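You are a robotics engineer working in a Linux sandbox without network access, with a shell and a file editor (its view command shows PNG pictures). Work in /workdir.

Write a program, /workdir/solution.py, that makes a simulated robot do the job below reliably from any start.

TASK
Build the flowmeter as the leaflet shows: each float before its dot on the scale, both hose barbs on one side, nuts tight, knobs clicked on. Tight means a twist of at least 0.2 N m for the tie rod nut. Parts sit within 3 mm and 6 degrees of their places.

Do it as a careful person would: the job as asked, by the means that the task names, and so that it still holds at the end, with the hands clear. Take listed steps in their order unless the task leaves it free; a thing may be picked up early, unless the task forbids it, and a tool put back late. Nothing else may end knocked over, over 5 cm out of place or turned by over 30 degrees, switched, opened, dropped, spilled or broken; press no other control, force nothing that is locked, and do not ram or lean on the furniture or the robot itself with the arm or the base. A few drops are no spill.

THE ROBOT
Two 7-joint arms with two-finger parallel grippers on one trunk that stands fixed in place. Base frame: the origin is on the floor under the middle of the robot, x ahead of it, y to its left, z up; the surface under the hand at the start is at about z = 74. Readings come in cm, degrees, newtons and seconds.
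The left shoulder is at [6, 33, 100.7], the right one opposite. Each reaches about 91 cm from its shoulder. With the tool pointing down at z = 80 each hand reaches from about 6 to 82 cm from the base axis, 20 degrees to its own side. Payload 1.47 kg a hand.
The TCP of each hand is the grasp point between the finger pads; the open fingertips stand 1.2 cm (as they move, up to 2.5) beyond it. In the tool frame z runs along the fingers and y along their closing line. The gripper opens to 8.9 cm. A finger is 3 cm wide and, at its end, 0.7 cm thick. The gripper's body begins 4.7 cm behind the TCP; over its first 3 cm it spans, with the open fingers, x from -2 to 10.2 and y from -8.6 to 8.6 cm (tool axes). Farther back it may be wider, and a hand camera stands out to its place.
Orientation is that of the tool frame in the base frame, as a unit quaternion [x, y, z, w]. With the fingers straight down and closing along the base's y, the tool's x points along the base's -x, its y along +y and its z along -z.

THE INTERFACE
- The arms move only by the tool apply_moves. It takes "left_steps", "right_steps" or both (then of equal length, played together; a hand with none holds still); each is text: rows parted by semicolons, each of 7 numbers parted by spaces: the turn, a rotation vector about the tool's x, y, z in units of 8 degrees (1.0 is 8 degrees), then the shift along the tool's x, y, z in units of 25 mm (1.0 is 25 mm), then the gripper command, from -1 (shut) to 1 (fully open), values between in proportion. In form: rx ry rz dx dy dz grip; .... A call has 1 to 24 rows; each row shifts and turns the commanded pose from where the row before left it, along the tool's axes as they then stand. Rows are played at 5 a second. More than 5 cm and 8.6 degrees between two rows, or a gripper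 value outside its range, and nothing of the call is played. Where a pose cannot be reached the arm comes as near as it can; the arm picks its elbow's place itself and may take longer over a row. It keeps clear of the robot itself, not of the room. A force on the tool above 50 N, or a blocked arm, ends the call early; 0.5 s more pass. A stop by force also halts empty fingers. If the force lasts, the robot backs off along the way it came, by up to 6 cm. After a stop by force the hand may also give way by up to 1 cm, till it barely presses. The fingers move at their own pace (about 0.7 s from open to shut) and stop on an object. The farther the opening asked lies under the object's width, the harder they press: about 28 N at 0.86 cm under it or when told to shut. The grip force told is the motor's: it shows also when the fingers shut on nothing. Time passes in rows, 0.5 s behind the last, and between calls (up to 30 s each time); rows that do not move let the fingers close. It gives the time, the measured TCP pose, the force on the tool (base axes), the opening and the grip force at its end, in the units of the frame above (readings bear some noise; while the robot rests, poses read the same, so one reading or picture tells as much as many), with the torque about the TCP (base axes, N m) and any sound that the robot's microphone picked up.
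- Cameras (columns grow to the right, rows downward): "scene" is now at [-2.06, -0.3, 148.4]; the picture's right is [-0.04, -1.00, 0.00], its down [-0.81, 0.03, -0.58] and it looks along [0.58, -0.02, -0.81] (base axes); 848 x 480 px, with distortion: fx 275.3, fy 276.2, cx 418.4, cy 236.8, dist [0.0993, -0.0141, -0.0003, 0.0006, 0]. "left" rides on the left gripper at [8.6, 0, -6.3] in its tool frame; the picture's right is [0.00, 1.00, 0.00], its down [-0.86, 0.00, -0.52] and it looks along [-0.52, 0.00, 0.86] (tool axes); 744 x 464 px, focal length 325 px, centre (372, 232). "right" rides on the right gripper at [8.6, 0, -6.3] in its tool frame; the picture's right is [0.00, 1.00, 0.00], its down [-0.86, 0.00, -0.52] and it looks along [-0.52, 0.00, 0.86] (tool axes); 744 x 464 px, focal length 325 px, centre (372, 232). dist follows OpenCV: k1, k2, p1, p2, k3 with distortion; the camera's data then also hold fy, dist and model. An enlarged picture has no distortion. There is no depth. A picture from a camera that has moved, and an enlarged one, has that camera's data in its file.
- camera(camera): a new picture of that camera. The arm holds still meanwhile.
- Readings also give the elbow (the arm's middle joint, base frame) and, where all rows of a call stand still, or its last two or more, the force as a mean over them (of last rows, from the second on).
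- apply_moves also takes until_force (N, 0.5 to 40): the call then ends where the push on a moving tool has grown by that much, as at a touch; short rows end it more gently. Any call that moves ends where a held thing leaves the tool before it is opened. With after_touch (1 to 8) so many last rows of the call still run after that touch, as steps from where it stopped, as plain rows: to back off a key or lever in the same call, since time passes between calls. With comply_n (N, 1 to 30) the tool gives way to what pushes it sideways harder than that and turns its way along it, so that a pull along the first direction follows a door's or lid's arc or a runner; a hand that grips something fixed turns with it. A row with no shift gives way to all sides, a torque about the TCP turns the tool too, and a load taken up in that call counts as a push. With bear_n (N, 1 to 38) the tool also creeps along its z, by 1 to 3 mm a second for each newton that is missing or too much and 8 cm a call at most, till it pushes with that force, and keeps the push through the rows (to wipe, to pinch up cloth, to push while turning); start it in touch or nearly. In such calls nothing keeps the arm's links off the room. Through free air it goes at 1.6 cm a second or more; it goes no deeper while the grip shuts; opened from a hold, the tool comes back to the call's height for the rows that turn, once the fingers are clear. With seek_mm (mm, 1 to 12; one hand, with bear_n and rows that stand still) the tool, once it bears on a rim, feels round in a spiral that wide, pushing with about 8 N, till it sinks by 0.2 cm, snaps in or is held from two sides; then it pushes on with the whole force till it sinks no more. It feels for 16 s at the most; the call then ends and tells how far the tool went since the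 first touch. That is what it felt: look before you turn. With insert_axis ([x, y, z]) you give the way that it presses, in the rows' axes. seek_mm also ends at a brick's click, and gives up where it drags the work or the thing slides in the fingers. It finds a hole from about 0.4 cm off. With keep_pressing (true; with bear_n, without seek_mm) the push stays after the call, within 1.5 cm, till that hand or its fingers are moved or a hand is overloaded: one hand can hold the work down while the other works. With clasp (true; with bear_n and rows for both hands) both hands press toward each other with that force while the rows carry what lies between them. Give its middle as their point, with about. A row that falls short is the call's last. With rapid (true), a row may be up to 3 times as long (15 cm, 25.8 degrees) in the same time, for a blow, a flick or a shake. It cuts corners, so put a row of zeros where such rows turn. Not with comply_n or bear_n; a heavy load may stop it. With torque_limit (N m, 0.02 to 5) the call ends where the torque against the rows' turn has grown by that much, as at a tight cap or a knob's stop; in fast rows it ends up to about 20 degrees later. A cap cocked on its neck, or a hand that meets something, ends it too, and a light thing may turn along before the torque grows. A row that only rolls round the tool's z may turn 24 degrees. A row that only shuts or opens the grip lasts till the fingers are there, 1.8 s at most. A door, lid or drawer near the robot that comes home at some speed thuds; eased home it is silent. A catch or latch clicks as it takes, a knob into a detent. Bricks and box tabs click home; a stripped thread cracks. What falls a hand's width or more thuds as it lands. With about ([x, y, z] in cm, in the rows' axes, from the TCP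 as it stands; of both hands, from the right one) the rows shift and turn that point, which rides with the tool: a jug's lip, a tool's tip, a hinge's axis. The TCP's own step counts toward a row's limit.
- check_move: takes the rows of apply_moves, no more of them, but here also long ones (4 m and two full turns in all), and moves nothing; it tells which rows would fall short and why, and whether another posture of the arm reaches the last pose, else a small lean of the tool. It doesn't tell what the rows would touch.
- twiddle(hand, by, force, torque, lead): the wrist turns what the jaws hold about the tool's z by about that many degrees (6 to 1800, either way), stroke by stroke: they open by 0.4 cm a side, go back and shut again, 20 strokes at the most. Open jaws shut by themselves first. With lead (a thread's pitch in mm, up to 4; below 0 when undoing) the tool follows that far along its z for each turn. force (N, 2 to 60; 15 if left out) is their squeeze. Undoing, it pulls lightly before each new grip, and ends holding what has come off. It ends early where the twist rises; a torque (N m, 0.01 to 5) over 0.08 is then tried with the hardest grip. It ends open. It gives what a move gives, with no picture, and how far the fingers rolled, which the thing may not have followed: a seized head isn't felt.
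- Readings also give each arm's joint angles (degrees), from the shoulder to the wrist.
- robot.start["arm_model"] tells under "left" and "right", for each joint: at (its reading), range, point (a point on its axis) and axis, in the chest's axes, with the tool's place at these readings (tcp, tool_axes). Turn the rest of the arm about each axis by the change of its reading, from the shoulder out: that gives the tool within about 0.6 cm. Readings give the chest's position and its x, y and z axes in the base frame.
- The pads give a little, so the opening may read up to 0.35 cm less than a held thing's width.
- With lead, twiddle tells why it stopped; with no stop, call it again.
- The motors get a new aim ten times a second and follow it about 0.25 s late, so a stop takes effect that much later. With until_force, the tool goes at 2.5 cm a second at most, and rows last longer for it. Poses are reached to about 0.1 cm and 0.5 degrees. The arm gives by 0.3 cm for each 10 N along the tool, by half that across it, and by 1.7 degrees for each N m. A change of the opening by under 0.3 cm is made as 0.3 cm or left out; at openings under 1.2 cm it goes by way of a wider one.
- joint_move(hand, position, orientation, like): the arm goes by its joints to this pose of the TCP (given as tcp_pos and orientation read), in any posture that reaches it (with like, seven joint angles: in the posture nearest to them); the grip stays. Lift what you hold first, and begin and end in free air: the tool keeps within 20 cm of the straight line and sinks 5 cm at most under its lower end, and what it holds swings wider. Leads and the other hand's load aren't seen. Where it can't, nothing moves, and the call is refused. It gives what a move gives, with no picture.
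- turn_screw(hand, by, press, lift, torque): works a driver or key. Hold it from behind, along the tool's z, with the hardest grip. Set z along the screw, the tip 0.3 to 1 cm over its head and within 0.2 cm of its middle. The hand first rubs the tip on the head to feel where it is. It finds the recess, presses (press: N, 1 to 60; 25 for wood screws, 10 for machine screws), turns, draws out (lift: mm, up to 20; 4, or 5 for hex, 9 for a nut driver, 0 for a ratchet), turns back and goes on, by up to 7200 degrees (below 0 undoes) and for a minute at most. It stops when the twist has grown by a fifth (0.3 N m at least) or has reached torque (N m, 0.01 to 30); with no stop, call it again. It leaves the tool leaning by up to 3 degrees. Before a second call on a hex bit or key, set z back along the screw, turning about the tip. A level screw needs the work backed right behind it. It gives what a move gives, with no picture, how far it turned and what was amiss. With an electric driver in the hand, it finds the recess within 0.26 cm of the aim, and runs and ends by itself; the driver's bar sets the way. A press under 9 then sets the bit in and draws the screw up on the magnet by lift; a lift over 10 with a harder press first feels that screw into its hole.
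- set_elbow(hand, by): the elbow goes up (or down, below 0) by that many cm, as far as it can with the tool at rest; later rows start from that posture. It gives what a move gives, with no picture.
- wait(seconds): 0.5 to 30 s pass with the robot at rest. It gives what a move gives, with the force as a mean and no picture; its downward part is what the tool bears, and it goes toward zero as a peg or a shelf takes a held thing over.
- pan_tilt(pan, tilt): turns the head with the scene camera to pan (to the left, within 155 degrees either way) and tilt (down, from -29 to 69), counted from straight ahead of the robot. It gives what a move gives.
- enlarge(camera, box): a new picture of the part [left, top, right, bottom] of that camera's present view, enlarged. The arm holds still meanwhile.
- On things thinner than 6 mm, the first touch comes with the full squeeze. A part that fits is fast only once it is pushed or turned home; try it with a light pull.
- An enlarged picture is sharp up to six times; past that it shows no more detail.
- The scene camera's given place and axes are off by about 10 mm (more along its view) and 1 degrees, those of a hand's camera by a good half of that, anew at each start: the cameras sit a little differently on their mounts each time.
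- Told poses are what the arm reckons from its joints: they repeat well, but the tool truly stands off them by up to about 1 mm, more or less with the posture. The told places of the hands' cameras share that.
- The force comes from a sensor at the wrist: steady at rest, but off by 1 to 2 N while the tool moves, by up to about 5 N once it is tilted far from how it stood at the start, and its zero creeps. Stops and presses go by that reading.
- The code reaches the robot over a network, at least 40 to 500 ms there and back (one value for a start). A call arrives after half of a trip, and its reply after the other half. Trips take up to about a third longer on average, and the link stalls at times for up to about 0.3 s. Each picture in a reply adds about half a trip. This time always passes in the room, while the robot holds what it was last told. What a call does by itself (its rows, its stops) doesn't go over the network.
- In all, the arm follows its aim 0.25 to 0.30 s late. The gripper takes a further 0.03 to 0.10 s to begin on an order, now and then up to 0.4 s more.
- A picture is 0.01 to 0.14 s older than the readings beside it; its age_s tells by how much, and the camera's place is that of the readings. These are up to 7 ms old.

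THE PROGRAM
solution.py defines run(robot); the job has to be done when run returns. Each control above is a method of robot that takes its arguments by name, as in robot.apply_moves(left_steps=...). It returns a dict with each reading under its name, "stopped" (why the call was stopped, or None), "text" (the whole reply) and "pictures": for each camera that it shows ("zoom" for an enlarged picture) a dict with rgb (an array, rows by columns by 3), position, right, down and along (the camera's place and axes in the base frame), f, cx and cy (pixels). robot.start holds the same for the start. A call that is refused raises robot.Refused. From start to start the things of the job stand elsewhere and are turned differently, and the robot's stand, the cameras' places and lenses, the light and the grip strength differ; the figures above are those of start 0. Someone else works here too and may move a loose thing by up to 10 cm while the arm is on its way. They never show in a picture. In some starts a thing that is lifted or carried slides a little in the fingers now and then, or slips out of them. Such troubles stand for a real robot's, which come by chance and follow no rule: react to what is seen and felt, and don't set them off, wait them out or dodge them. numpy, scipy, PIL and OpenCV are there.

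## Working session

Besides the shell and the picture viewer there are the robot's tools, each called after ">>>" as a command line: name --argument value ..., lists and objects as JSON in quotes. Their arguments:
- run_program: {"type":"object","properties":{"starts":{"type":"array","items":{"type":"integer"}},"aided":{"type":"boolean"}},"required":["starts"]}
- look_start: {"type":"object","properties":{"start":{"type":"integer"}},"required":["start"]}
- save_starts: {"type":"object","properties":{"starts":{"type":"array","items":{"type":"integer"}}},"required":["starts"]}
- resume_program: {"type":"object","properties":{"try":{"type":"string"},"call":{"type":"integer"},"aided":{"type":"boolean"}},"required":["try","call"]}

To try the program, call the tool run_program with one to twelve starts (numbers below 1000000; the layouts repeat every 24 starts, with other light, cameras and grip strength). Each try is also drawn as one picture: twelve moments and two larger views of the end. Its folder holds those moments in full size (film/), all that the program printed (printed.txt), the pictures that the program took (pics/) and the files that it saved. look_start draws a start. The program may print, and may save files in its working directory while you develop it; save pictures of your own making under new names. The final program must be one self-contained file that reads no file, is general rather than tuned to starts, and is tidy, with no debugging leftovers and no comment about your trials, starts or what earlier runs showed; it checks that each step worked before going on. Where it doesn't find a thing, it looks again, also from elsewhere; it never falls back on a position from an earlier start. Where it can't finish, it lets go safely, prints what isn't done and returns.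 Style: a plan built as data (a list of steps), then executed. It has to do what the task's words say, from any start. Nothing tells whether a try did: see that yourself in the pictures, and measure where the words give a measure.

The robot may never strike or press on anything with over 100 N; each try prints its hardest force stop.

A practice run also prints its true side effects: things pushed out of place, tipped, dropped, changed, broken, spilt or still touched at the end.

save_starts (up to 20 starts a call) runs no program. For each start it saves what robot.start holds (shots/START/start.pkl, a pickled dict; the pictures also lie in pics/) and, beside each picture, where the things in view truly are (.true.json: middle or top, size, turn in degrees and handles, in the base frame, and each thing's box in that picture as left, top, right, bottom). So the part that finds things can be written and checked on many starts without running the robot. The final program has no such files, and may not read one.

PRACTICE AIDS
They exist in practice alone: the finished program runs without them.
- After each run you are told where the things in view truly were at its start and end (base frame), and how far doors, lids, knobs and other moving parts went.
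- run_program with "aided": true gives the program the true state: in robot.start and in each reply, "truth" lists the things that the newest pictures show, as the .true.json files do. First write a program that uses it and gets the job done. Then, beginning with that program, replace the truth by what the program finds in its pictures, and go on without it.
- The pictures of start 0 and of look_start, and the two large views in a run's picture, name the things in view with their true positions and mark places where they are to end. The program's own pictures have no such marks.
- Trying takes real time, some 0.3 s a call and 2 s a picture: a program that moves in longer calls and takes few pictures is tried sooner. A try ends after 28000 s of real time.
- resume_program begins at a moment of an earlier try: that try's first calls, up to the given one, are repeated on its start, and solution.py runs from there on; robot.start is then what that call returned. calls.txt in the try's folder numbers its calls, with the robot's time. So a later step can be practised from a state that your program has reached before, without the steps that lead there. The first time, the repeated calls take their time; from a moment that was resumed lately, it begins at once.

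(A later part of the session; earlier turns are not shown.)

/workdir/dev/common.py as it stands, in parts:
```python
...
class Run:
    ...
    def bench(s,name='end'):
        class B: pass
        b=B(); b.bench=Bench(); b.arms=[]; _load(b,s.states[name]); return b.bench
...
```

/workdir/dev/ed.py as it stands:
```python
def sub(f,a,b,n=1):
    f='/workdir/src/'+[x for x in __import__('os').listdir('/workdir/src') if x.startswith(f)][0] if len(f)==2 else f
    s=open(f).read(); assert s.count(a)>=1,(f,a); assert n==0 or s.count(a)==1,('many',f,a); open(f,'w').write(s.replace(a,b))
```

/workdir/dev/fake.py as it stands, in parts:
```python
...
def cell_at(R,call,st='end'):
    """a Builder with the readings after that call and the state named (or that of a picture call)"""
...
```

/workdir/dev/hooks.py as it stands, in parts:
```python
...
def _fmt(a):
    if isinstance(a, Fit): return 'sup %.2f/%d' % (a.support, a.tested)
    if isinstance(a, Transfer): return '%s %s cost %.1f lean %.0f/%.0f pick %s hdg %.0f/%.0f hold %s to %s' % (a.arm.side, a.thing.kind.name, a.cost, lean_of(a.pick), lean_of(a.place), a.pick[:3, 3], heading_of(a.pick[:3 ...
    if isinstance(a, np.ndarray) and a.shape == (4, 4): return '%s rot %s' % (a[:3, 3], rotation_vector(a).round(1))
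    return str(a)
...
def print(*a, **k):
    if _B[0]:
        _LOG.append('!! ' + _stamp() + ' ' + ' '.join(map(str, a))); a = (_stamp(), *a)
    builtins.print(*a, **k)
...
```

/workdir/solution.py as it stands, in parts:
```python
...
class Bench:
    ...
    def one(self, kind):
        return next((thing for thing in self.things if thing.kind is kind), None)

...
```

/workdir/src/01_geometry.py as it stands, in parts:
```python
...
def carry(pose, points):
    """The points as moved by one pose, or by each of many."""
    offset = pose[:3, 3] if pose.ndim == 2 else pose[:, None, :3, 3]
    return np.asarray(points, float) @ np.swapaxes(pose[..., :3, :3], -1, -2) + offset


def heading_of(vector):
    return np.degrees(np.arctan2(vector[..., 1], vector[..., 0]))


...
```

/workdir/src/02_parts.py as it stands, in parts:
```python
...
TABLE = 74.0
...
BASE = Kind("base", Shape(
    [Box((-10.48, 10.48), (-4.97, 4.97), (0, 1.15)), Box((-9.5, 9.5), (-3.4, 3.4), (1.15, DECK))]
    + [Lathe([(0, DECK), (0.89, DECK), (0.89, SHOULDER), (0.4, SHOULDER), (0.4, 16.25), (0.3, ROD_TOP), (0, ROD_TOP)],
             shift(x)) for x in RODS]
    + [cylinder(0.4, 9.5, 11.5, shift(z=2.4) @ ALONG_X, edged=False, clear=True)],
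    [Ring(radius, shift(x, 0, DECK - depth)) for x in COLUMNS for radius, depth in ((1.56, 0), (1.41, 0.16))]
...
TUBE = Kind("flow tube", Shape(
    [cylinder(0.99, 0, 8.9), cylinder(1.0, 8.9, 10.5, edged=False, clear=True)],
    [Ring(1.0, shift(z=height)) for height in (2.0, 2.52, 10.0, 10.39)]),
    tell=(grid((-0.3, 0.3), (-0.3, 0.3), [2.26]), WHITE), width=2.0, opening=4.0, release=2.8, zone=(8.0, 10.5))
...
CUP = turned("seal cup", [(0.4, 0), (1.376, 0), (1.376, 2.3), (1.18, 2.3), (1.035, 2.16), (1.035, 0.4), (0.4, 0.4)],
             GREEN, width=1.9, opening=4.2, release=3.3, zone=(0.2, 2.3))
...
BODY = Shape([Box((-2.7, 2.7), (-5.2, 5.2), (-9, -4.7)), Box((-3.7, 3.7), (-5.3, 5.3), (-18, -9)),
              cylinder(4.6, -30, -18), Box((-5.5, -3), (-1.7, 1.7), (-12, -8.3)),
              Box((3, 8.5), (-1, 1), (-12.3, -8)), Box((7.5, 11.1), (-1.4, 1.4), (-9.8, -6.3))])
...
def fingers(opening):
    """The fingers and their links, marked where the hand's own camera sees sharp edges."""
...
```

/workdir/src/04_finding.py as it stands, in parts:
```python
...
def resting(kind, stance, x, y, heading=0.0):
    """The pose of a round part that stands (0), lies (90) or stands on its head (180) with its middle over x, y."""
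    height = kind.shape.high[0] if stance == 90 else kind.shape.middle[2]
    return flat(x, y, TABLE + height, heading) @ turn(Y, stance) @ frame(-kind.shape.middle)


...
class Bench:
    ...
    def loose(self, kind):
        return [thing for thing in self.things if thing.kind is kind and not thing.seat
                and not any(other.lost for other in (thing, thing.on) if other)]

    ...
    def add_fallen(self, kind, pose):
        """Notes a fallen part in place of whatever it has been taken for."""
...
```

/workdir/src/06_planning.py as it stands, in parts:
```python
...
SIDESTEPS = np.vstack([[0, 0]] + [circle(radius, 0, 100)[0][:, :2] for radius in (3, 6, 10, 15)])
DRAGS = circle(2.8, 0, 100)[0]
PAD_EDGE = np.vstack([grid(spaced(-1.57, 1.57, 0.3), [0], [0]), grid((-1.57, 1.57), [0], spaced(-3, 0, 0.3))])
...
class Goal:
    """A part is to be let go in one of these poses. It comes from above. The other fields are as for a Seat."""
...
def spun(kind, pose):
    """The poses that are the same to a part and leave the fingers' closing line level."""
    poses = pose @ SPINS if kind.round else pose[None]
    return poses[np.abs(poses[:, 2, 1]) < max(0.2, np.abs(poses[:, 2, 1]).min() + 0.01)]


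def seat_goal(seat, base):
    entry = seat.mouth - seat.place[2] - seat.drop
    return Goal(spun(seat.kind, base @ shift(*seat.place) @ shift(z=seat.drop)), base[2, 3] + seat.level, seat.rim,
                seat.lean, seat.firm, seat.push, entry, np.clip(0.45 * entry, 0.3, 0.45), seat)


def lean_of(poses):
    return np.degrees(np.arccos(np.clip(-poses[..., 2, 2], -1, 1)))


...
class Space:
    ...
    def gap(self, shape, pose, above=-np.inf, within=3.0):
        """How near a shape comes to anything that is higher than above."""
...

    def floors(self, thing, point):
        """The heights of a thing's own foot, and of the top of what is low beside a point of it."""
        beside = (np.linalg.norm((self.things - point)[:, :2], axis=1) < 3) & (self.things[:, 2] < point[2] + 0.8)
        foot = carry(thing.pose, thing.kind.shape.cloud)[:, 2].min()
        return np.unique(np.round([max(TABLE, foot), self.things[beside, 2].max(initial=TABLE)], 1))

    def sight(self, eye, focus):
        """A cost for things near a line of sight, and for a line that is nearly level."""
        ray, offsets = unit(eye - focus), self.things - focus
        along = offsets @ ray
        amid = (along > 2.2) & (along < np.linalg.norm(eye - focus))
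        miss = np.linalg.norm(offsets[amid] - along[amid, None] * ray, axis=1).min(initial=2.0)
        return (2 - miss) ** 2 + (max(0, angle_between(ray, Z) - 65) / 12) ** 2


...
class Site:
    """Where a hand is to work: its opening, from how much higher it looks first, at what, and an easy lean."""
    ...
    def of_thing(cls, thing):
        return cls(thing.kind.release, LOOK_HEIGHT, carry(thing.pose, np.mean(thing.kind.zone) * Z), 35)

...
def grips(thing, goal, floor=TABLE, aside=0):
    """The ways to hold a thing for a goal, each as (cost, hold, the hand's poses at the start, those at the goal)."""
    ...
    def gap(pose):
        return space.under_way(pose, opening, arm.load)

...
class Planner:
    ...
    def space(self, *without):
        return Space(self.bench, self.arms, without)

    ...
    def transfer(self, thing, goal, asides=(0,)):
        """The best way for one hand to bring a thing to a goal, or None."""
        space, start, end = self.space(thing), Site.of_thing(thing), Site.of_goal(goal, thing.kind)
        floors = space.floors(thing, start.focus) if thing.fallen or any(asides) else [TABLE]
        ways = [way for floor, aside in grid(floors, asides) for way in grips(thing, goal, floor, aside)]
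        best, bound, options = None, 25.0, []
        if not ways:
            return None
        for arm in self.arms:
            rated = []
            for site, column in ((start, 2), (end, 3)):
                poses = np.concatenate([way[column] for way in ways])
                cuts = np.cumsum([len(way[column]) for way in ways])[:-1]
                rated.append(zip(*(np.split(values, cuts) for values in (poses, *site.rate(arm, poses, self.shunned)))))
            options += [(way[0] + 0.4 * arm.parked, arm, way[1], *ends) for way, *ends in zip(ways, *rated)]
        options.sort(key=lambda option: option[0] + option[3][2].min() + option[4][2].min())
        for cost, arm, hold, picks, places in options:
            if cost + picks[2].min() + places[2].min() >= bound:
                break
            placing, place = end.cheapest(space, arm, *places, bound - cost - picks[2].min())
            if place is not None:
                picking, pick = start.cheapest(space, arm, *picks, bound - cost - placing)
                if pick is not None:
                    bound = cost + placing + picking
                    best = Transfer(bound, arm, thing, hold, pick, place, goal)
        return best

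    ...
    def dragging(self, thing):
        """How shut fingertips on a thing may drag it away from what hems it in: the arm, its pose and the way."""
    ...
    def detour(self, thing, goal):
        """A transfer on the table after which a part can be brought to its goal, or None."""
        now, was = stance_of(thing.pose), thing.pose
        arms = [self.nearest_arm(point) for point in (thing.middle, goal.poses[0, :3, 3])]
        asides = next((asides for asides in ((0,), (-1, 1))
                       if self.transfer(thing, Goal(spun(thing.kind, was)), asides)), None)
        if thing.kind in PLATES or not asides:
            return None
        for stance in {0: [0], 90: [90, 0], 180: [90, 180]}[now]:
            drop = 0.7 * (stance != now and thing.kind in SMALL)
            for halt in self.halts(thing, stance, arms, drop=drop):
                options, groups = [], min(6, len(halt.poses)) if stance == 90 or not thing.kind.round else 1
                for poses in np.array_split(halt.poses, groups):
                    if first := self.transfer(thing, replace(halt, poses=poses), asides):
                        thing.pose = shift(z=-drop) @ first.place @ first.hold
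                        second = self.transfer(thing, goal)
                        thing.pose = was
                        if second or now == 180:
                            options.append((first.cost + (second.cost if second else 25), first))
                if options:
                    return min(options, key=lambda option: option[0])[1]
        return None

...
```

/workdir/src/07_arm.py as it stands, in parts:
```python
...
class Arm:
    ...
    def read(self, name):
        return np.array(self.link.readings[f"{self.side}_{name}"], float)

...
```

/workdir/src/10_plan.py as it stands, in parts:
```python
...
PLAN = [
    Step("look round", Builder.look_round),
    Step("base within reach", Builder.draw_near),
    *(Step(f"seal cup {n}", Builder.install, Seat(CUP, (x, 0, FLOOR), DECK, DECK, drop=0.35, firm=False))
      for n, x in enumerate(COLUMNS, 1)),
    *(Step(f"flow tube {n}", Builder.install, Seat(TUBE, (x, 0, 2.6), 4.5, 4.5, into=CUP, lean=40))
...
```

```bash
cd /workdir; cat > tmp/a.py <<'EOF'
exec(open('/workdir/dev/fake.py').read())
R=Run('017_start19'); b=cell_at(R,30,30); t=b.bench.add_fallen(CUP,resting(CUP,180,41.68,-3.34))
sp=b.planner.space(t); st=Site.of_thing(t); print(sp.floors(t,st.focus), t.on and t.on.kind.name)
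stay=Goal(spun(CUP,t.pose))
for a in ((0,),(-1,1)): print(a,_fmt(b.planner.transfer(t,stay,a)))
for floor in (74,75.2):
  for aside in (0,1):
    for cost,held,begin,end in grips(t,stay,floor,aside):
        g=[(min(sp.gap(fingers(3.3),p,above=carry(p,fingers(3.3).corners)[:,2].min()-.05),3),sp.gap(BODY,p)-.6) for p in begin]; k=np.argmax(np.min(g,1))
        print(floor,aside,round(cost,2),held[:3,3],round(lean_of(begin[0])),np.round(g[k],2),round(heading_of(begin[k][:3,0])))
EOF
python tmp/a.py
```

```text
[74.  75.8] base
(0,) None
(-1, 1) None
74 0 0.0 [0.   0.   0.42] 0 [-0.27  2.11] 165
74 0 0.0 [0.169 0.    0.626] 8 [-0.27  2.4 ] 135
74 0 0.0 [0.208 0.    0.816] 15 [-0.22  0.76] 165
74 0 0.0 [0.278 0.    1.012] 23 [-0.17 -0.27] 165
74 0 0.0 [0.373 0.    1.234] 30 [-0.22  0.58] 180
74 0 0.0 [-0.062  0.     1.023] 37 [-0.27  0.87] -15
74 0 0.0 [0.028 0.    1.134] 45 [-0.29 -0.29] 165
74 0 0.0 [0.139 0.    1.304] 52 [-0.31  0.7 ] 30
74 0 0.0 [0.29  0.    1.521] 60 [-0.32 -0.18] 45
74 0 0.0 [-0.29   0.     1.521] 60 [-0.43 -4.25] 180
74 0 0.0 [-0.139  0.     1.304] 53 [-0.43 -2.59] 180
74 0 0.0 [-0.028  0.     1.134] 45 [-0.34 -0.91] 180
74 0 0.0 [0.062 0.    1.023] 38 [-0.27  0.79] 165
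74 0 0.0 [-0.373  0.     1.234] 30 [-0.22  0.58] 0
74 0 0.0 [-0.278  0.     1.012] 22 [-0.17 -0.27] -15
74 0 0.0 [-0.208  0.     0.816] 15 [-0.22  0.76] -15
74 0 0.0 [-0.169  0.     0.626] 8 [-0.27  2.4 ] 165
74 1 0.0 [1.04 0.   0.42] 0 [-0.22  2.4 ] 135
74 1 0.0 [1.12  0.    0.751] 8 [-0.21  0.49] -165
74 1 0.0 [1.213 0.    1.085] 15 [-0.24  0.11] 165
74 1 0.2 [1.239 0.    1.41 ] 23 [-0.24  0.58] 180
74 1 0.7 [1.204 0.    1.714] 30 [-0.28  0.58] 180
74 1 1.3 [1.208 0.    1.997] 37 [-0.28  0.58] 180
74 1 0.6 [0.707 0.    1.813] 45 [-0.28  0.3 ] 180
74 1 0.1 [0.48  0.    1.749] 52 [-0.32 -0.04] -30
74 1 0.1 [0.49  0.    1.868] 60 [-0.33 -0.18] 45
74 1 0.0 [0.353 0.    1.708] 60 [-0.39 -3.6 ] 180
74 1 0.0 [0.435 0.    1.543] 53 [-0.3  -1.99] 180
74 1 0.0 [0.523 0.    1.572] 45 [-0.2  -0.21] 165
74 1 0.0 [0.526 0.    1.234] 38 [-0.18  1.24] 180
74 1 0.0 [0.559 0.    0.927] 30 [-0.05  1.89] 180
74 1 0.0 [0.609 0.    0.644] 22 [-0.08  2.07] 180
74 1 0.0 [0.719 0.    0.567] 15 [-0.21  2.4 ] -165
74 1 0.0 [0.862 0.    0.49 ] 8 [-0.22  2.4 ] 135
75.2 0 0.7 [0.   0.   1.62] 0 [-0.18  2.11] 165
75.2 0 1.0 [-0.305  0.     1.774] 8 [-0.12  2.4 ] 0
75.2 0 0.9 [-1.03   0.     1.726] 15 [0.53 2.4 ] 0
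75.2 0 0.9 [-1.068  0.     1.753] 23 [0.51 2.4 ] 0
75.2 0 1.0 [-0.989  0.     1.833] 30 [0.37 2.4 ] 0
75.2 0 1.0 [-0.919  0.     1.878] 37 [0.22 2.4 ] 0
75.2 0 1.0 [-0.877  0.     1.926] 45 [0.06 2.28] 0
75.2 0 1.1 [-0.813  0.     2.035] 52 [-0.15  2.14] 15
75.2 0 1.1 [-0.79   0.     2.052] 60 [-0.18  1.02] 30
75.2 0 1.1 [0.79  0.    2.052] 60 [-0.32 -3.05] 150
75.2 0 1.1 [0.813 0.    2.035] 53 [-0.29 -1.39] 180
75.2 0 1.0 [0.877 0.    1.926] 45 [0.06 0.29] 180
75.2 0 1.0 [0.919 0.    1.878] 38 [0.22 1.99] 180
75.2 0 1.0 [0.989 0.    1.833] 30 [0.37 2.4 ] 180
75.2 0 0.9 [1.068 0.    1.753] 22 [0.51 2.4 ] 180
75.2 0 0.9 [1.03  0.    1.726] 15 [0.53 2.4 ] 180
75.2 0 1.0 [0.305 0.    1.774] 8 [-0.12  2.4 ] 180
75.2 1 0.7 [1.04 0.   1.62] 0 [0.6  1.31] 180
75.2 1 1.4 [1.043 0.    1.951] 8 [0.54 0.64] 180
75.2 1 1.4 [-0.102  0.     1.975] 15 [-0.18  2.4 ] -15
75.2 1 1.4 [-0.476  0.     1.998] 23 [-0.05  2.4 ] 0
75.2 1 1.4 [-0.712  0.     1.993] 30 [0.1 2.4] 0
75.2 1 1.2 [-0.792  0.     1.975] 37 [0.09 2.4 ] 0
75.2 1 1.4 [-0.707  0.     2.096] 45 [-0.11  2.4 ] 0
75.2 1 1.1 [-0.813  0.     2.035] 52 [-0.15  2.14] 15
75.2 1 1.2 [-0.75   0.     2.121] 60 [-0.18  1.03] 30
75.2 1 1.2 [0.75  0.    2.121] 60 [-0.32 -3.05] 150
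75.2 1 1.1 [0.813 0.    2.035] 53 [-0.29 -1.39] 180
75.2 1 1.1 [0.82  0.    1.983] 45 [0.01 0.29] 180
75.2 1 1.2 [0.792 0.    1.975] 38 [0.09 1.99] 180
75.2 1 1.2 [0.851 0.    1.913] 30 [0.24 2.4 ] 180
75.2 1 1.1 [0.846 0.    1.845] 22 [0.31 2.4 ] 180
75.2 1 1.0 [0.875 0.    1.768] 15 [0.39 2.4 ] 180
75.2 1 0.9 [0.94 0.   1.69] 8 [0.48 2.4 ] 180
```

```bash
cd /workdir; cat > tmp/e.py <<'EOF'
exec(open('/workdir/dev/ed.py').read())
s=open('/workdir/src/06_planning.py').read()
a=s.index('    def floors(self'); b=s.index('    def sight(self')
open('/workdir/src/06_planning.py','w').write(s[:a]+s[b:])
sub('06','''        floors = space.floors(thing, start.focus) if thing.fallen or any(asides) else [TABLE]
''','''        foot = max(TABLE, carry(thing.pose, thing.kind.shape.cloud)[:, 2].min())
        floors = foot + LEDGES if thing.fallen or any(asides) else [TABLE]
''')
sub('06','''DRAGS = circle''','''LEDGES = np.array([0, 0.6, 1.2, 1.55])  # heights of the low edges that a fallen part may lie against
DRAGS = circle''')
EOF
python tmp/e.py; cat > tmp/a.py <<'EOF'
exec(open('/workdir/dev/fake.py').read())
for pre,c,kind,step,pose in (('017_start19',30,CUP,2,resting(CUP,180,41.68,-3.34)),('017_start11',218,TUBE,6,None),('017_start13',476,TUBE,6,None)):
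    R=Run(pre); b=cell_at(R,c,c)
    if pose is not None: t=b.bench.add_fallen(kind,pose)
    elif c==218:
        t=b.bench.add_fallen(kind,resting(TUBE,90,49.46,9.63,heading_of(np.array([46.4,5.5])-[49.4,9.7])))
    else: t=[x for x in b.bench.loose(kind) if x.fallen][0]
    g=seat_goal(PLAN[step].seat,b.bench.one(BASE).pose); t0=time.time()
    tr=b.planner.transfer(t,g); print(pre,c,'direct',tr and _fmt(tr),'%.0fs'%(time.time()-t0)); t0=time.time()
    tr=b.planner.detour(t,g); print('  detour',tr and _fmt(tr),'%.0fs'%(time.time()-t0))
    a,p,w=b.planner.dragging(t); print('  drag',a.side,_fmt(p),w)
EOF
python tmp/a.py; cat dev/t3.py
```

```text
017_start19 30 direct None 0s
  detour right seal cup cost 4.5 lean 15/15 pick [42.228 -3.34  78.234] hdg 0/0 hold [-1.03   0.     1.726] to [ 55.548 -49.5    78.234] 56s
  drag right [41.68  -2.44  78.741] rot [127.3 127.3  -0. ] [0.  2.8 0. ]
017_start11 218 direct None 0s
  detour None 3s
  drag right [49.01  10.409 78.431] rot [ 90.  155.9  -0. ] [-1.4    2.425  0.   ]
017_start13 476 direct None 0s
  detour left flow tube cost 3.7 lean 7/8 pick [68.712  5.572 77.154] hdg -17/30 hold [-10.815   0.      0.773] to [52.152  7.186 77.178] 13s
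  drag left [63.113  6.338 78.419] rot [155.9  90.   -0. ] [-1.4   -2.425  0.   ]
exec(open('/workdir/dev/fake.py').read())
def drag(B,arms,P):
    base=B.one(BASE); out=[]
    for _ in range(14):
        r0=P.remoteness(base.pose); c=P.course(base)
        if not c: break
        if c.in_the_way:
            th=c.in_the_way[0]; p=P.clearing(th,base.middle,c.ground)
            if not p: out.append('NOCLEAR '+th.kind.name); break
            th.pose=p.place@p.hold; out.append('clear %s'%th.kind.name.split()[-1]); continue
        B.move(base,base.pose@tow(c.rod,c.bearing,c.length)); out.append('tow %d %s%.0f (%.0f->%.0f)'%(c.length,c.arm.side[0],lean_of(c.grip),r0,P.remoteness(base.pose)))
    return out
nodrag='nodrag' in sys.argv; lim=0 if 'all' in sys.argv else 4
for n in [int(a) for a in sys.argv[1:] if a.isdigit()]:
    B,arms=layout(n); P=Planner(B,arms); base=B.one(BASE); t0=time.time(); out=[] if nodrag else drag(B,arms,P)
    for step in PLAN:
        s=step.seat
        if not s: continue
        if not s.kind: s=replace(s,kind=FLOATS[COLUMNS.index(s.place[0])])
        g=seat_goal(s,base.pose); c=B.loose(s.kind)
        if not c: out.append(s.kind.name[:4]+':missing'); B.things.append(Thing(s.kind,base.pose@shift(*s.place),base,s)); continue
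        ps=[p for p in(P.transfer(t,g) for t in c) if p]; tag=''
        if ps: p=min(ps,key=lambda p:p.cost); th=p.thing
        else:
            th=c[0]; p=None
            for k in range(3):
                t=time.time(); d=P.detour(th,g)
                if not d: break
                tag+='[%s %.0f/%.0f %.1f %.0fs]'%(d.arm.side[0],lean_of(d.pick),lean_of(d.place),d.cost,time.time()-t); th.pose=shift(z=-.7*(not d.goal.firm))@d.place@d.hold; p=P.transfer(th,g)
                if p: break
        rt=''
        if p:
            a=p.arm; a.aim=shift(z=LOOK_HEIGHT)@p.pick; a.posture=a.chain.solve(a.aim)[0][0]; a.load=Thing(s.kind,p.hold)
            try: r=plan_route(P.space(th),a,shift(z=g.hover)@p.place,s.kind.width)
            except Setback: rt='NOROUTE'
            a.load=None
        if not p or tag or rt or p.cost>lim: out.append(step.name.replace('float stop','stop')+':'+tag+('%s %.0f/%.0f %.1f %s'%(p.arm.side[0],lean_of(p.pick),lean_of(p.place),p.cost,rt) if p else 'FAIL'))
        th.pose=base.pose@shift(*s.place); th.on=base; th.seat=s
    print(n,'%.0fs'%(time.time()-t0),' | '.join(out),flush=True)
```

```bash
cd /workdir; cat > tmp/e.py <<'EOF'
exec(open('/workdir/dev/ed.py').read())
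sub('06','''        for stance in {0: [0], 90: [90, 0], 180: [90, 180]}[now]:''','''        for stance in [now] if any(asides) else {0: [0], 90: [90, 0], 180: [90, 180]}[now]:''')
sub('06','''                        if second or now == 180:''','''                        if second or now == 180 or any(asides):''')
EOF
python tmp/e.py; sed -n '/== tube guard/,/== valve block/p' runs/017_start13/log.txt | cut -c1-190 | head -60; grep -h "square\|lead-in" runs/017_start19/log.txt runs/016_*/log.txt| cut -c1-150 | head -40
```

```text
== tube guard  call 746  t 1717 cpu 415
   [750 1730s] refit stand sup 0.85/895 [0.15 0.25 0.03] rot [0.  0.  0.1]
   [750 1730s] plan right tube guard cost 1.4 lean 0/0 pick [ 62.15 -27.29  86.19] hdg 60/7 hold [ 2.7   0.   11.56] to [49.64 -2.86 87.77]
   [754 1738s] grip tube guard 0.39 26.1 [ 0.4 -0.1 -0.2]
   [755 1740s] route 99 [np.float64(16.6), np.float64(26.4), np.float64(17.3)]
   [759 1748s] refit base sup 0.85/1757 [-0.21  0.01  0.05] rot [ 0.   0.1 -0.3]
   [763 1756s]   square [ 0.17  0.2  -0.01] [ 0.4 -0.2  0.2]
   [770 1765s]   lead-in [ 0.13 -0.04 -0.4 ] 1.0 [ 1.1  0.2 -0.5] [ 0.02  0.04 -0.01]
   [772 1770s]   felt [-0.03  0.02  0.02] [ 0.6 -0.3  1.2]
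   [776 1776s] refit base sup 0.79/1387 [ 0.05 -0.01 -0.1 ] rot [0.1 0.2 0.1]
   [777 1776s] verify tube guard sup 0.80/150 [-0.03 -0.03  0.01] rot [ 0.2 -0.1 -0.1]
== scale plate  call 777  t 1776 cpu 419
   [780 1782s] refit stand sup 0.92/502 [ 0.04  0.01 -0.02] rot [-0.1  0.  -0.1]
   [780 1782s] plan right scale plate cost 1.4 lean 0/0 pick [ 66.97 -30.17  86.17] hdg 60/7 hold [ 2.7   0.   11.56] to [50.4  -8.18 87.73]
   [783 1788s] grip scale plate 0.39 26.2 [ 0.3 -0.3 -0.1]
   [784 1791s] route 99 [np.float64(16.7), np.float64(18.1), np.float64(17.4)]
   [787 1796s] refit base sup 0.82/1789 [-0.05  0.01  0.13] rot [-0.4 -0.1  0.1]
   [789 1803s]   square [ 0.08 -0.01  0.09] [0.7 0.  0.3]
   [795 1810s]   lead-in [ 0.21 -0.01 -0.45] 1.0 [ 0.7  0.  -0.7] [-0.01  0.11 -0.01]
   [797 1814s]   felt [-0.16  0.02  0.58] [-0.4 -0.1  1.5]
   [801 1817s] refit base sup 0.81/1849 [-0.02  0.    0.  ] rot [ 0.  0. -0.]
   [804 1825s]   square [ 0.02  0.06 -0.03] [ 0.  -0.2  0.5]
   [808 1831s]   lead-in [ 0.28  0.01 -0.55] 1.0 [ 0.6 -0.1 -0.9] [ 0.    0.11 -0.01]
   [810 1835s]   felt [-0.17  0.03  0.6 ] [-0.2 -0.7  1.4]
   [814 1838s] refit base sup 0.81/1789 [ 0.02 -0.04  0.  ] rot [-0.1 -0.  -0.1]
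   [816 1845s]   square [ 0.04 -0.    0.03] [-0.1 -0.4  0.5]
   [820 1851s]   lead-in [ 0.34  0.01 -0.49] 1.0 [ 0.6 -0.1 -1.1] [0.  0.1 0. ]
   [822 1855s]   felt [-0.14 -0.05  0.6 ] [0.2 0.  0.6]
   [826 1858s] refit base sup 0.81/1784 [ 0.03  0.   -0.01] rot [0.  0.  0.1]
   [829 1865s]   square [-0.14  0.03 -0.02] [ 0.5 -0.4  0. ]
   [833 1872s]   lead-in [ 0.15 -0.03 -0.46] 1.0 [ 0.6  0.9 -0.9] [ 0.04  0.09 -0.02]
   [835 1875s]   felt [-0.15  0.03  0.58] [-0.6  0.3  0.9]
   [839 1878s] refit base sup 0.81/1790 [ 0.01  0.03 -0.02] rot [ 0.1 -0.1  0.1]
   [842 1886s]   square [-0.1   0.03  0.  ] [ 0.1 -0.1  0.1]
   [848 1894s]   lead-in [ 0.29 -0.06 -0.52] 1.0 [ 1.1 -1.5 -1.2] [-0.05  0.06 -0.01]
   [850 1897s]   felt [-0.16  0.02  0.62] [ 0.  -0.6  1. ]
   [854 1900s] refit base sup 0.80/1850 [0.01 0.02 0.01] rot [-0.1 -0.  -0.2]
   [859 1910s]   square [0.02 0.03 0.01] [ 0.1 -0.6  0.2]
   [865 1918s]   lead-in [ 0.22  0.   -0.46] 1.0 [ 0.2 -0.4 -0.8] [0.05 0.04 0.  ]
   [867 1922s]   felt [-0.16 -0.01  0.61] [-0.3 -0.1  1.7]
   [871 1924s] refit base sup 0.81/1817 [-0.03 -0.04 -0.  ] rot [-0.   0.1  0.1]
   [875 1933s]   square [-0.08  0.02  0.02] [ 0.1 -0.7  0.5]
   [879 1939s]   lead-in [ 0.27  0.08 -0.5 ] 1.0 [ 0.4 -0.6 -1. ] [0.08 0.07 0.  ]
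   [881 1943s]   felt [-0.23 -0.02  0.64] [ 0.2 -0.3  0.7]
!! [882 1944s] scale plate: the scale plate does not go in
   [885 1945s] refit base sup 0.81/1767 [0.02 0.01 0.04] rot [-0.  -0.1 -0. ]
   [887 1952s]   square [-0.02 -0.09 -0.08] [-0.2 -0.5  0.7]
   [891 1958s]   lead-in [ 0.28 -0.03 -0.53] 1.0 [ 0.4 -0.3 -0.9] [ 0.04  0.07 -0.01]
   [893 1962s]   felt [-0.16  0.05  0.66] [0.5 0.  1.2]
   [897 1965s] refit base sup 0.83/1861 [ 0.01 -0.04 -0.05] rot [0.1 0.1 0.2]
   [899 1971s]   square [-0.02  0.05  0.09] [ 0.5 -0.6  0.5]
   [904 1978s]   lead-in [ 0.3  -0.03 -0.5 ] 1.0 [ 0.3 -0.5 -0.8] [0.03 0.07 0.  ]
   [906 1982s]   felt [-0.18 -0.01  0.6 ] [ 0.2 -0.4  1.3]
   [910 1985s] refit base sup 0.82/1788 [0.03 0.03 0.03] rot [-0.1 -0.1 -0.1]
   [915 1994s]   square [ 0.03  0.01 -0.05] [ 0.2 -0.5  0.2]
   [919 2001s]   lead-in [ 0.2  -0.02 -0.53] 1.0 [ 0.2 -0.3 -0.7] [0.03 0.06 0.  ]
   [921 2005s]   felt [-0.14 -0.02  0.65] [-0.4  0.   1.6]
   [925 2007s] refit base sup 0.81/1800 [-0.03  0.04 -0.01] rot [ 0.1  0.1 -0. ]
   [927 2014s]   square [0.03 0.06 0.02] [ 0.1 -0.8  0.6]
   [934 2023s]   lead-in [ 0.26 -0.05 -0.56] 1.0 [ 0.5 -0.3 -0.7] [0.11 0.11 0.  ]
   [606 1592s]   square [ 0.05 -0.02 -0.1 ] [-0.4  0.2  1.2]
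   [611 1601s]   lead-in [-0.04  0.09 -0.42] -1.0 [-0.8 -0.5  0.3] [-0.17 -0.1   0.02]
```

```bash
cd /workdir; for d in runs/015_*; do echo $d; sed -n '/== tube guard/,/== valve block/p' $d/log.txt | grep "square\|lead-in\|felt\|!!\|plan\|verify" | cut -c1-140; done | head -150
```

```text
runs/015_start24
   [238 506s] plan right tube guard cost 3.1 lean 0/0 pick [ 47.6  -28.25  86.17] hdg -61/98 hold [-1.9  -0.   11.56] to [55.99 -1.16 87.8 ]
   [248 531s]   square [ 0.07  0.02 -0.04] [-0.3  0.3  0.6]
   [254 540s]   lead-in [ 0.05  0.02 -0.45] 1.0 [ 0.2 -0.8  0.1] [-0.22 -0.01  0.01]
   [256 545s]   felt [-0.07  0.03  0.04] [0.2 0.  0.5]
   [262 553s] verify tube guard sup 0.72/191 [ 0.    0.07 -0.11] rot [ 0.2 -0.  -0.4]
   [264 562s] plan right scale plate cost 3.1 lean 0/0 pick [ 52.5  -25.57  86.17] hdg -61/98 hold [-1.9  -0.   11.56] to [50.66 -1.98 87.82
   [278 592s]   square [ 0.04  0.03 -0.02] [-0.1  0.4  0.6]
   [282 599s]   lead-in [ 0.02 -0.01 -0.5 ] 1.0 [0. 0. 0.] [-0.12 -0.05  0.  ]
   [284 604s]   felt [ 0.01  0.06 -0.02] [ 0.1 -0.3  0.7]
   [289 610s] verify scale plate sup 0.89/148 [ 0.04  0.03 -0.08] rot [-0.1  0.3  0.1]
runs/015_start26
   [280 581s] plan right tube guard cost 2.8 lean 0/0 pick [ 59.32 -15.4   86.13] hdg -92/-0 hold [ 1.9   0.   11.56] to [51.71 -0.25 87.76]
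   [289 604s]   square [-0.03  0.05 -0.13] [0.2 0.  0.4]
   [295 613s]   lead-in [-0.13 -0.01 -0.5 ] -1.0 [ 1.8  0.  -0.3] [0.   0.02 0.  ]
   [297 618s]   felt [-0.17  0.01 -0.01] [0.  0.  1.2]
   [302 625s] verify tube guard sup 0.77/170 [-0.04 -0.01 -0.02] rot [-0.  -0.  -0.1]
   [304 630s] plan right scale plate cost 2.9 lean 0/0 pick [ 64.94 -15.65  86.17] hdg -93/0 hold [ 1.9   0.   11.56] to [51.75  5.13 87.73]
   [313 654s]   square [ 0.11 -0.01  0.59] [ 0.6 -0.5  1.4]
   [320 664s]   lead-in [-0.21 -0.05 -0.4 ] -1.0 [ 0.6 -0.2 -0.5] [0.02 0.09 0.  ]
   [322 668s]   felt [-0.18 -0.06  0.87] [-0.4  0.3  0.8]
   [329 680s]   square [0.03 0.07 0.02] [ 0.6 -0.2  1. ]
   [336 690s]   lead-in [ 0.06 -0.03 -0.37] -1.0 [0.  0.  0.8] [-0.03  0.12  0.01]
   [338 694s]   felt [0.11 0.02 1.03] [-0.1  0.   1.2]
   [345 705s]   square [0.09 0.14 0.81] [ 0.4 -0.1  0.4]
   [351 714s]   lead-in [-0.19 -0.04 -0.44] -1.0 [ 0.4 -0.2 -0.7] [0.02 0.06 0.01]
   [353 719s]   felt [-0.12 -0.1   0.22] [-0.1 -0.4  1.3]
   [358 725s] verify scale plate sup 0.36/157 [ 0.03 -0.02  0.  ] rot [ 0.2 -0.4 -0. ]
   [362 732s] verify scale plate sup 0.25/129 [ 0.01 -0.02 -0.01] rot [0.4 0.3 0. ]
   [366 739s] verify scale plate sup 0.31/146 [-0.03 -0.01 -0.01] rot [-0.1 -0.2  0. ]
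!! [366 739s] scale plate: the scale plate does not sit right
   [369 746s] plan right scale plate cost 5.9 lean 4/7 pick [51.99  5.95 89.24] hdg -180/180 hold [-0.62  0.   11.72] to [51.38  5.21 87.74]
!! [372 754s] scale plate: the fingers met something on their way down to the scale plate
   [375 759s] plan right scale plate cost 10.1 lean 9/1 pick [52.25  5.98 89.21] hdg -180/180 hold [-1.9   0.   11.56] to [51.61  5.15 87.81
!! [378 766s] scale plate: the fingers met something on their way down to the scale plate
   [385 786s] plan left scale plate cost 9.5 lean 9/1 pick [52.47  6.04 89.26] hdg -0/-0 hold [ 1.9   0.   11.56] to [51.63  5.18 87.8 ]
   [387 791s] plan left scale plate cost 9.4 lean 9/1 pick [52.47  6.03 89.31] hdg -0/-0 hold [ 1.9   0.   11.56] to [51.63  5.18 87.8 ]
!! [390 798s] scale plate: the fingers met something on their way down to the scale plate
   [393 804s] plan left scale plate cost 13.2 lean 9/0 pick [56.19  6.01 88.72] hdg -0/-0 hold [-1.9  -0.   11.56] to [55.66  5.23 87.9 ]
!! [396 811s] scale plate: the fingers met something on their way down to the scale plate
   [402 830s] plan right scale plate cost 13.8 lean 9/0 pick [51.83  6.04 89.35] hdg 180/180 hold [-2.3   0.   11.56] to [51.42  5.22 87.82]
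   [414 852s]   square [0.1  0.06 1.21] [ 0.5 -0.1  0.9]
!! [416 854s] scale plate: the right hand did not arrive: stopped in row 1 (right hand): the held thing left the tool; the commanded pose is
!! [422 872s] Not done: scale plate, valve block, nut 1, nut 2, knob 1, knob 2, knob 3, stand back
!! [422 872s] END cpu 145
runs/015_start28
   [283 539s] plan right tube guard cost 3.0 lean 0/0 pick [ 66.23 -18.83  86.19] hdg 124/29 hold [ 1.9   0.   11.56] to [54.04  8.07 87.85]
   [292 560s]   square [-0.03  0.02 -0.13] [0.7 0.4 0.3]
   [296 566s]   lead-in [ 0.13  0.02 -0.48] 1.0 [ 1.6  1.1 -0.2] [ 0.11 -0.07  0.  ]
   [298 571s]   felt [-0.13 -0.04  0.05] [0.4 0.5 1. ]
   [303 578s] verify tube guard sup 0.71/192 [ 0.02  0.02 -0.04] rot [-0.1 -0.2  0.2]
   [305 583s] plan right scale plate cost 4.0 lean 0/0 pick [ 70.91 -15.77  86.15] hdg 124/29 hold [ 1.9   0.   11.56] to [56.51  3.28 87.8 
   [314 603s]   square [0.03 0.04 0.03] [0.2 0.1 0.5]
   [321 612s]   lead-in [ 0.05 -0.05 -0.45] 1.0 [ 1.6  0.3 -1.4] [ 0.02 -0.03  0.03]
   [323 617s]   felt [-0.12 -0.02 -0.04] [0.2 0.2 1.3]
   [328 624s] verify scale plate sup 0.91/162 [ 0.05 -0.02  0.02] rot [-0.   0.  -0.1]
runs/015_start31
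runs/015_start32
   [249 476s] plan right tube guard cost 2.7 lean 0/0 pick [ 64.17 -34.65  86.14] hdg 95/105 hold [ 1.9   0.   11.56] to [56.68 -3.07 87.81]
   [251 479s] plan right tube guard cost 2.7 lean 0/0 pick [ 64.15 -34.64  86.13] hdg 95/105 hold [ 1.9   0.   11.56] to [56.68 -3.07 87.81]
   [260 501s]   square [-0.04  0.04 -0.07] [0.1 0.  0.4]
   [264 507s]   lead-in [ 0.    0.04 -0.46] 1.0 [-1.   1.3 -1. ] [ 0.16 -0.02  0.  ]
   [266 512s]   felt [ 0.05 -0.02 -0.06] [-0.8 -0.2  3.7]
   [271 519s] verify tube guard sup 0.62/203 [ 0.03 -0.01 -0.03] rot [-0.1 -0.1  0. ]
   [274 526s] plan right scale plate cost 3.2 lean 0/0 pick [ 69.75 -34.23  86.12] hdg 95/105 hold [ 1.9   0.   11.56] to [61.84 -1.71 87.68
   [285 550s]   square [ 0.17 -0.06  0.02] [-0.2  0.6 -0.1]
   [289 556s]   lead-in [ 0.02 -0.   -0.56] 1.0 [-0.6  0.7 -0.9] [ 0.08 -0.08  0.  ]
   [291 562s]   felt [ 0.   -0.1   0.02] [0.1 0.4 1.1]
   [296 568s] verify scale plate sup 0.94/124 [ 0.07 -0.06 -0.04] rot [ 0.5 -0.3 -0.2]
runs/015_start33
runs/015_start36
   [267 580s] plan right tube guard cost 3.2 lean 0/0 pick [ 67.18 -25.46  86.13] hdg -59/54 hold [ 1.9   0.   11.56] to [59.47  2.51 87.71]
   [280 609s]   square [ 0.07  0.02 -0.06] [ 0.  -0.2  1.1]
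   [287 619s]   lead-in [-0.09 -0.02 -0.41] -1.0 [ 1.2  1.8 -0.1] [ 0.17 -0.19  0.  ]
   [289 625s]   felt [-0.07 -0.12  0.01] [0.8 1.7 5.2]
   [294 633s] verify tube guard sup 0.67/180 [-0.03  0.   -0.07] rot [ 0.1  0.2 -0.2]
   [296 641s] plan right scale plate cost 3.8 lean 0/0 pick [ 71.96 -22.55  86.1 ] hdg -59/54 hold [ 1.9   0.   11.56] to [55.12  5.65 87.75
   [306 668s]   square [-0.05 -0.   -0.16] [ 0.3 -0.1  1. ]
   [313 680s]   lead-in [-0.06  0.04 -0.57] -1.0 [0.3 0.6 0. ] [-0.02  0.01  0.  ]
   [315 686s]   felt [-0.11 -0.07  0.04] [0.1 0.2 1.1]
   [320 692s] verify scale plate sup 0.87/106 [-0.08 -0.01 -0.02] rot [-0.1 -0.3 -0.1]
runs/015_start38
   [306 707s] plan right tube guard cost 3.8 lean 0/1 pick [ 72.27 -23.66  86.21] hdg -67/25 hold [ 1.9   0.   11.56] to [ 54.25 -13.43  87.
   [316 731s]   square [-0.05  0.02 -0.11] [-0.1  0.3  0.2]
   [322 740s]   lead-in [ 0.01 -0.01 -0.42] -1.0 [ 0.7  0.6 -0.6] [ 0.02 -0.15  0.03]
   [324 746s]   felt [-0.03  0.    0.02] [-0.1  0.8  1.3]
   [329 752s] verify tube guard sup 0.60/188 [ 0.05 -0.03 -0.01] rot [-0.1 -0.1 -0.1]
   [332 757s] verify tube guard sup 0.79/188 [-0.   -0.03  0.03] rot [-0.  -0.2 -0.1]
   [334 763s] plan right scale plate cost 7.1 lean 5/0 pick [ 76.58 -21.85  86.2 ] hdg -67/25 hold [ 1.9   0.   11.56] to [52.03 -8.58 87.74
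   [347 791s]   square [ 0.08  0.   -0.09] [-0.5  0.1  0.4]
   [353 802s]   lead-in [-0.01  0.   -0.48] -1.0 [ 0.5 -0.1  0.1] [ 0.   -0.16  0.02]
   [355 807s]   felt [-0.   -0.01  0.03] [ 0.9 -0.1  0.4]
   [360 813s] verify scale plate sup 0.83/152 [-0.01  0.03 -0.04] rot [ 0.  -0.2 -0.2]
runs/015_start40
   [224 448s] plan right tube guard cost 2.9 lean 0/0 pick [ 28.81 -59.83  86.06] hdg 65/53 hold [ 1.9   0.   11.56] to [ 46.65 -41.51  87.7
   [234 469s]   square [ 0.03  0.01 -0.07] [-0.2 -0.5  0.3]
   [238 475s]   lead-in [ 0.11 -0.08 -0.42] 1.0 [ 1.1  0.5 -0.7] [ 0.2  -0.09  0.  ]
   [240 480s]   felt [-0.09 -0.08  0.  ] [-0.1  0.3  0.9]
   [245 486s] verify tube guard sup 0.69/178 [ 0.02 -0.04  0.01] rot [ 0.3 -0.7  0.1]
   [247 492s] plan right scale plate cost 2.8 lean 0/0 pick [ 33.89 -62.26  86.01] hdg 65/53 hold [ 1.9   0.   11.56] to [ 51.02 -44.86  87.
   [256 511s]   square [ 0.06  0.05 -0.12] [ 0.2 -0.5  0.2]
   [263 521s]   lead-in [ 0.07 -0.05 -0.53] 1.0 [ 1.1  0.7 -0.5] [0.16 0.01 0.02]
   [265 526s]   felt [-0.1  -0.07  0.02] [0.4 0.3 0.6]
   [270 532s] verify scale plate sup 0.69/142 [-0.05  0.02  0.  ] rot [0.1 0.1 0. ]
runs/015_start41
   [282 692s] plan right tube guard cost 2.8 lean 0/1 pick [ 55.81 -26.98  86.21] hdg 80/90 hold [ 1.9   0.   11.56] to [44.05 -9.2  87.77]
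   [284 696s] plan right tube guard cost 2.9 lean 0/1 pick [ 55.82 -27.    86.2 ] hdg 80/90 hold [ 1.9   0.   11.56] to [44.05 -9.2  87.77]
   [296 725s]   square [ 0.07  0.1  -0.05] [-0.3 -0.1  0.7]
   [303 737s]   lead-in [ 0.19  0.03 -0.51] 1.0 [0.2 1.  0. ] [0.04 0.05 0.01]
   [305 742s]   felt [-0.01 -0.23 -0.01] [ 0.2 -0.3  0.6]
   [310 750s] verify tube guard sup 0.58/186 [-0.06  0.05 -0.02] rot [0.1 0.6 0.1]
   [312 757s] plan right scale plate cost 2.9 lean 0/0 pick [ 61.35 -27.93  86.18] hdg 80/90 hold [ 1.9   0.   11.56] to [49.45 -9.19 87.66]
   [322 781s]   square [-0.07  0.1   0.09] [0.3 0.  0.3]
   [327 791s]   lead-in [-0.04  0.03 -0.49] 1.0 [ 0.1  1.3 -0.6] [0.21 0.01 0.  ]
   [329 796s]   felt [0.09 0.   0.  ] [ 0.  -0.3  4.3]
   [334 804s] verify scale plate sup 0.96/149 [0.03 0.01 0.01] rot [ 0.2  0.1 -0.1]
runs/015_start45
   [322 757s] plan right tube guard cost 4.0 lean 0/0 pick [ 73.74 -30.76  86.15] hdg -98/-67 hold [-1.9  -0.   11.56] to [ 61.38 -11.12  87
   [335 784s]   square [-0.06  0.06 -0.02] [-0.1 -0.2  0.5]
   [342 794s]   lead-in [ 0.06  0.03 -0.34] 1.0 [-1.1  1.6 -0.1] [0.19 0.07 0.  ]
   [344 800s]   felt [ 0.02 -0.07  0.01] [-0.2  0.3  0.7]
   [349 806s] verify tube guard sup 0.81/176 [ 0.05 -0.05 -0.06] rot [-0.2  0.2  0.1]
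   [351 813s] plan right scale plate cost 9.4 lean 15/15 pick [ 78.33 -31.84  86.09] hdg -97/-67 hold [ 0.74 -0.   11.63] to [66.45 -9.24 87
   [363 838s]   square [0.04 0.03 0.07] [-0.1  0.2  0.6]
   [368 846s]   lead-in [ 0.03 -0.   -0.55] 1.0 [-0.4  1.4 -0.6] [0.16 0.08 0.02]
   [370 852s]   felt [ 0.08 -0.03 -0.  ] [0.  0.1 0.5]
   [375 860s] verify scale plate sup 0.94/140 [ 0.05 -0.   -0.01] rot [0.  0.3 0. ]
runs/015_start46
```

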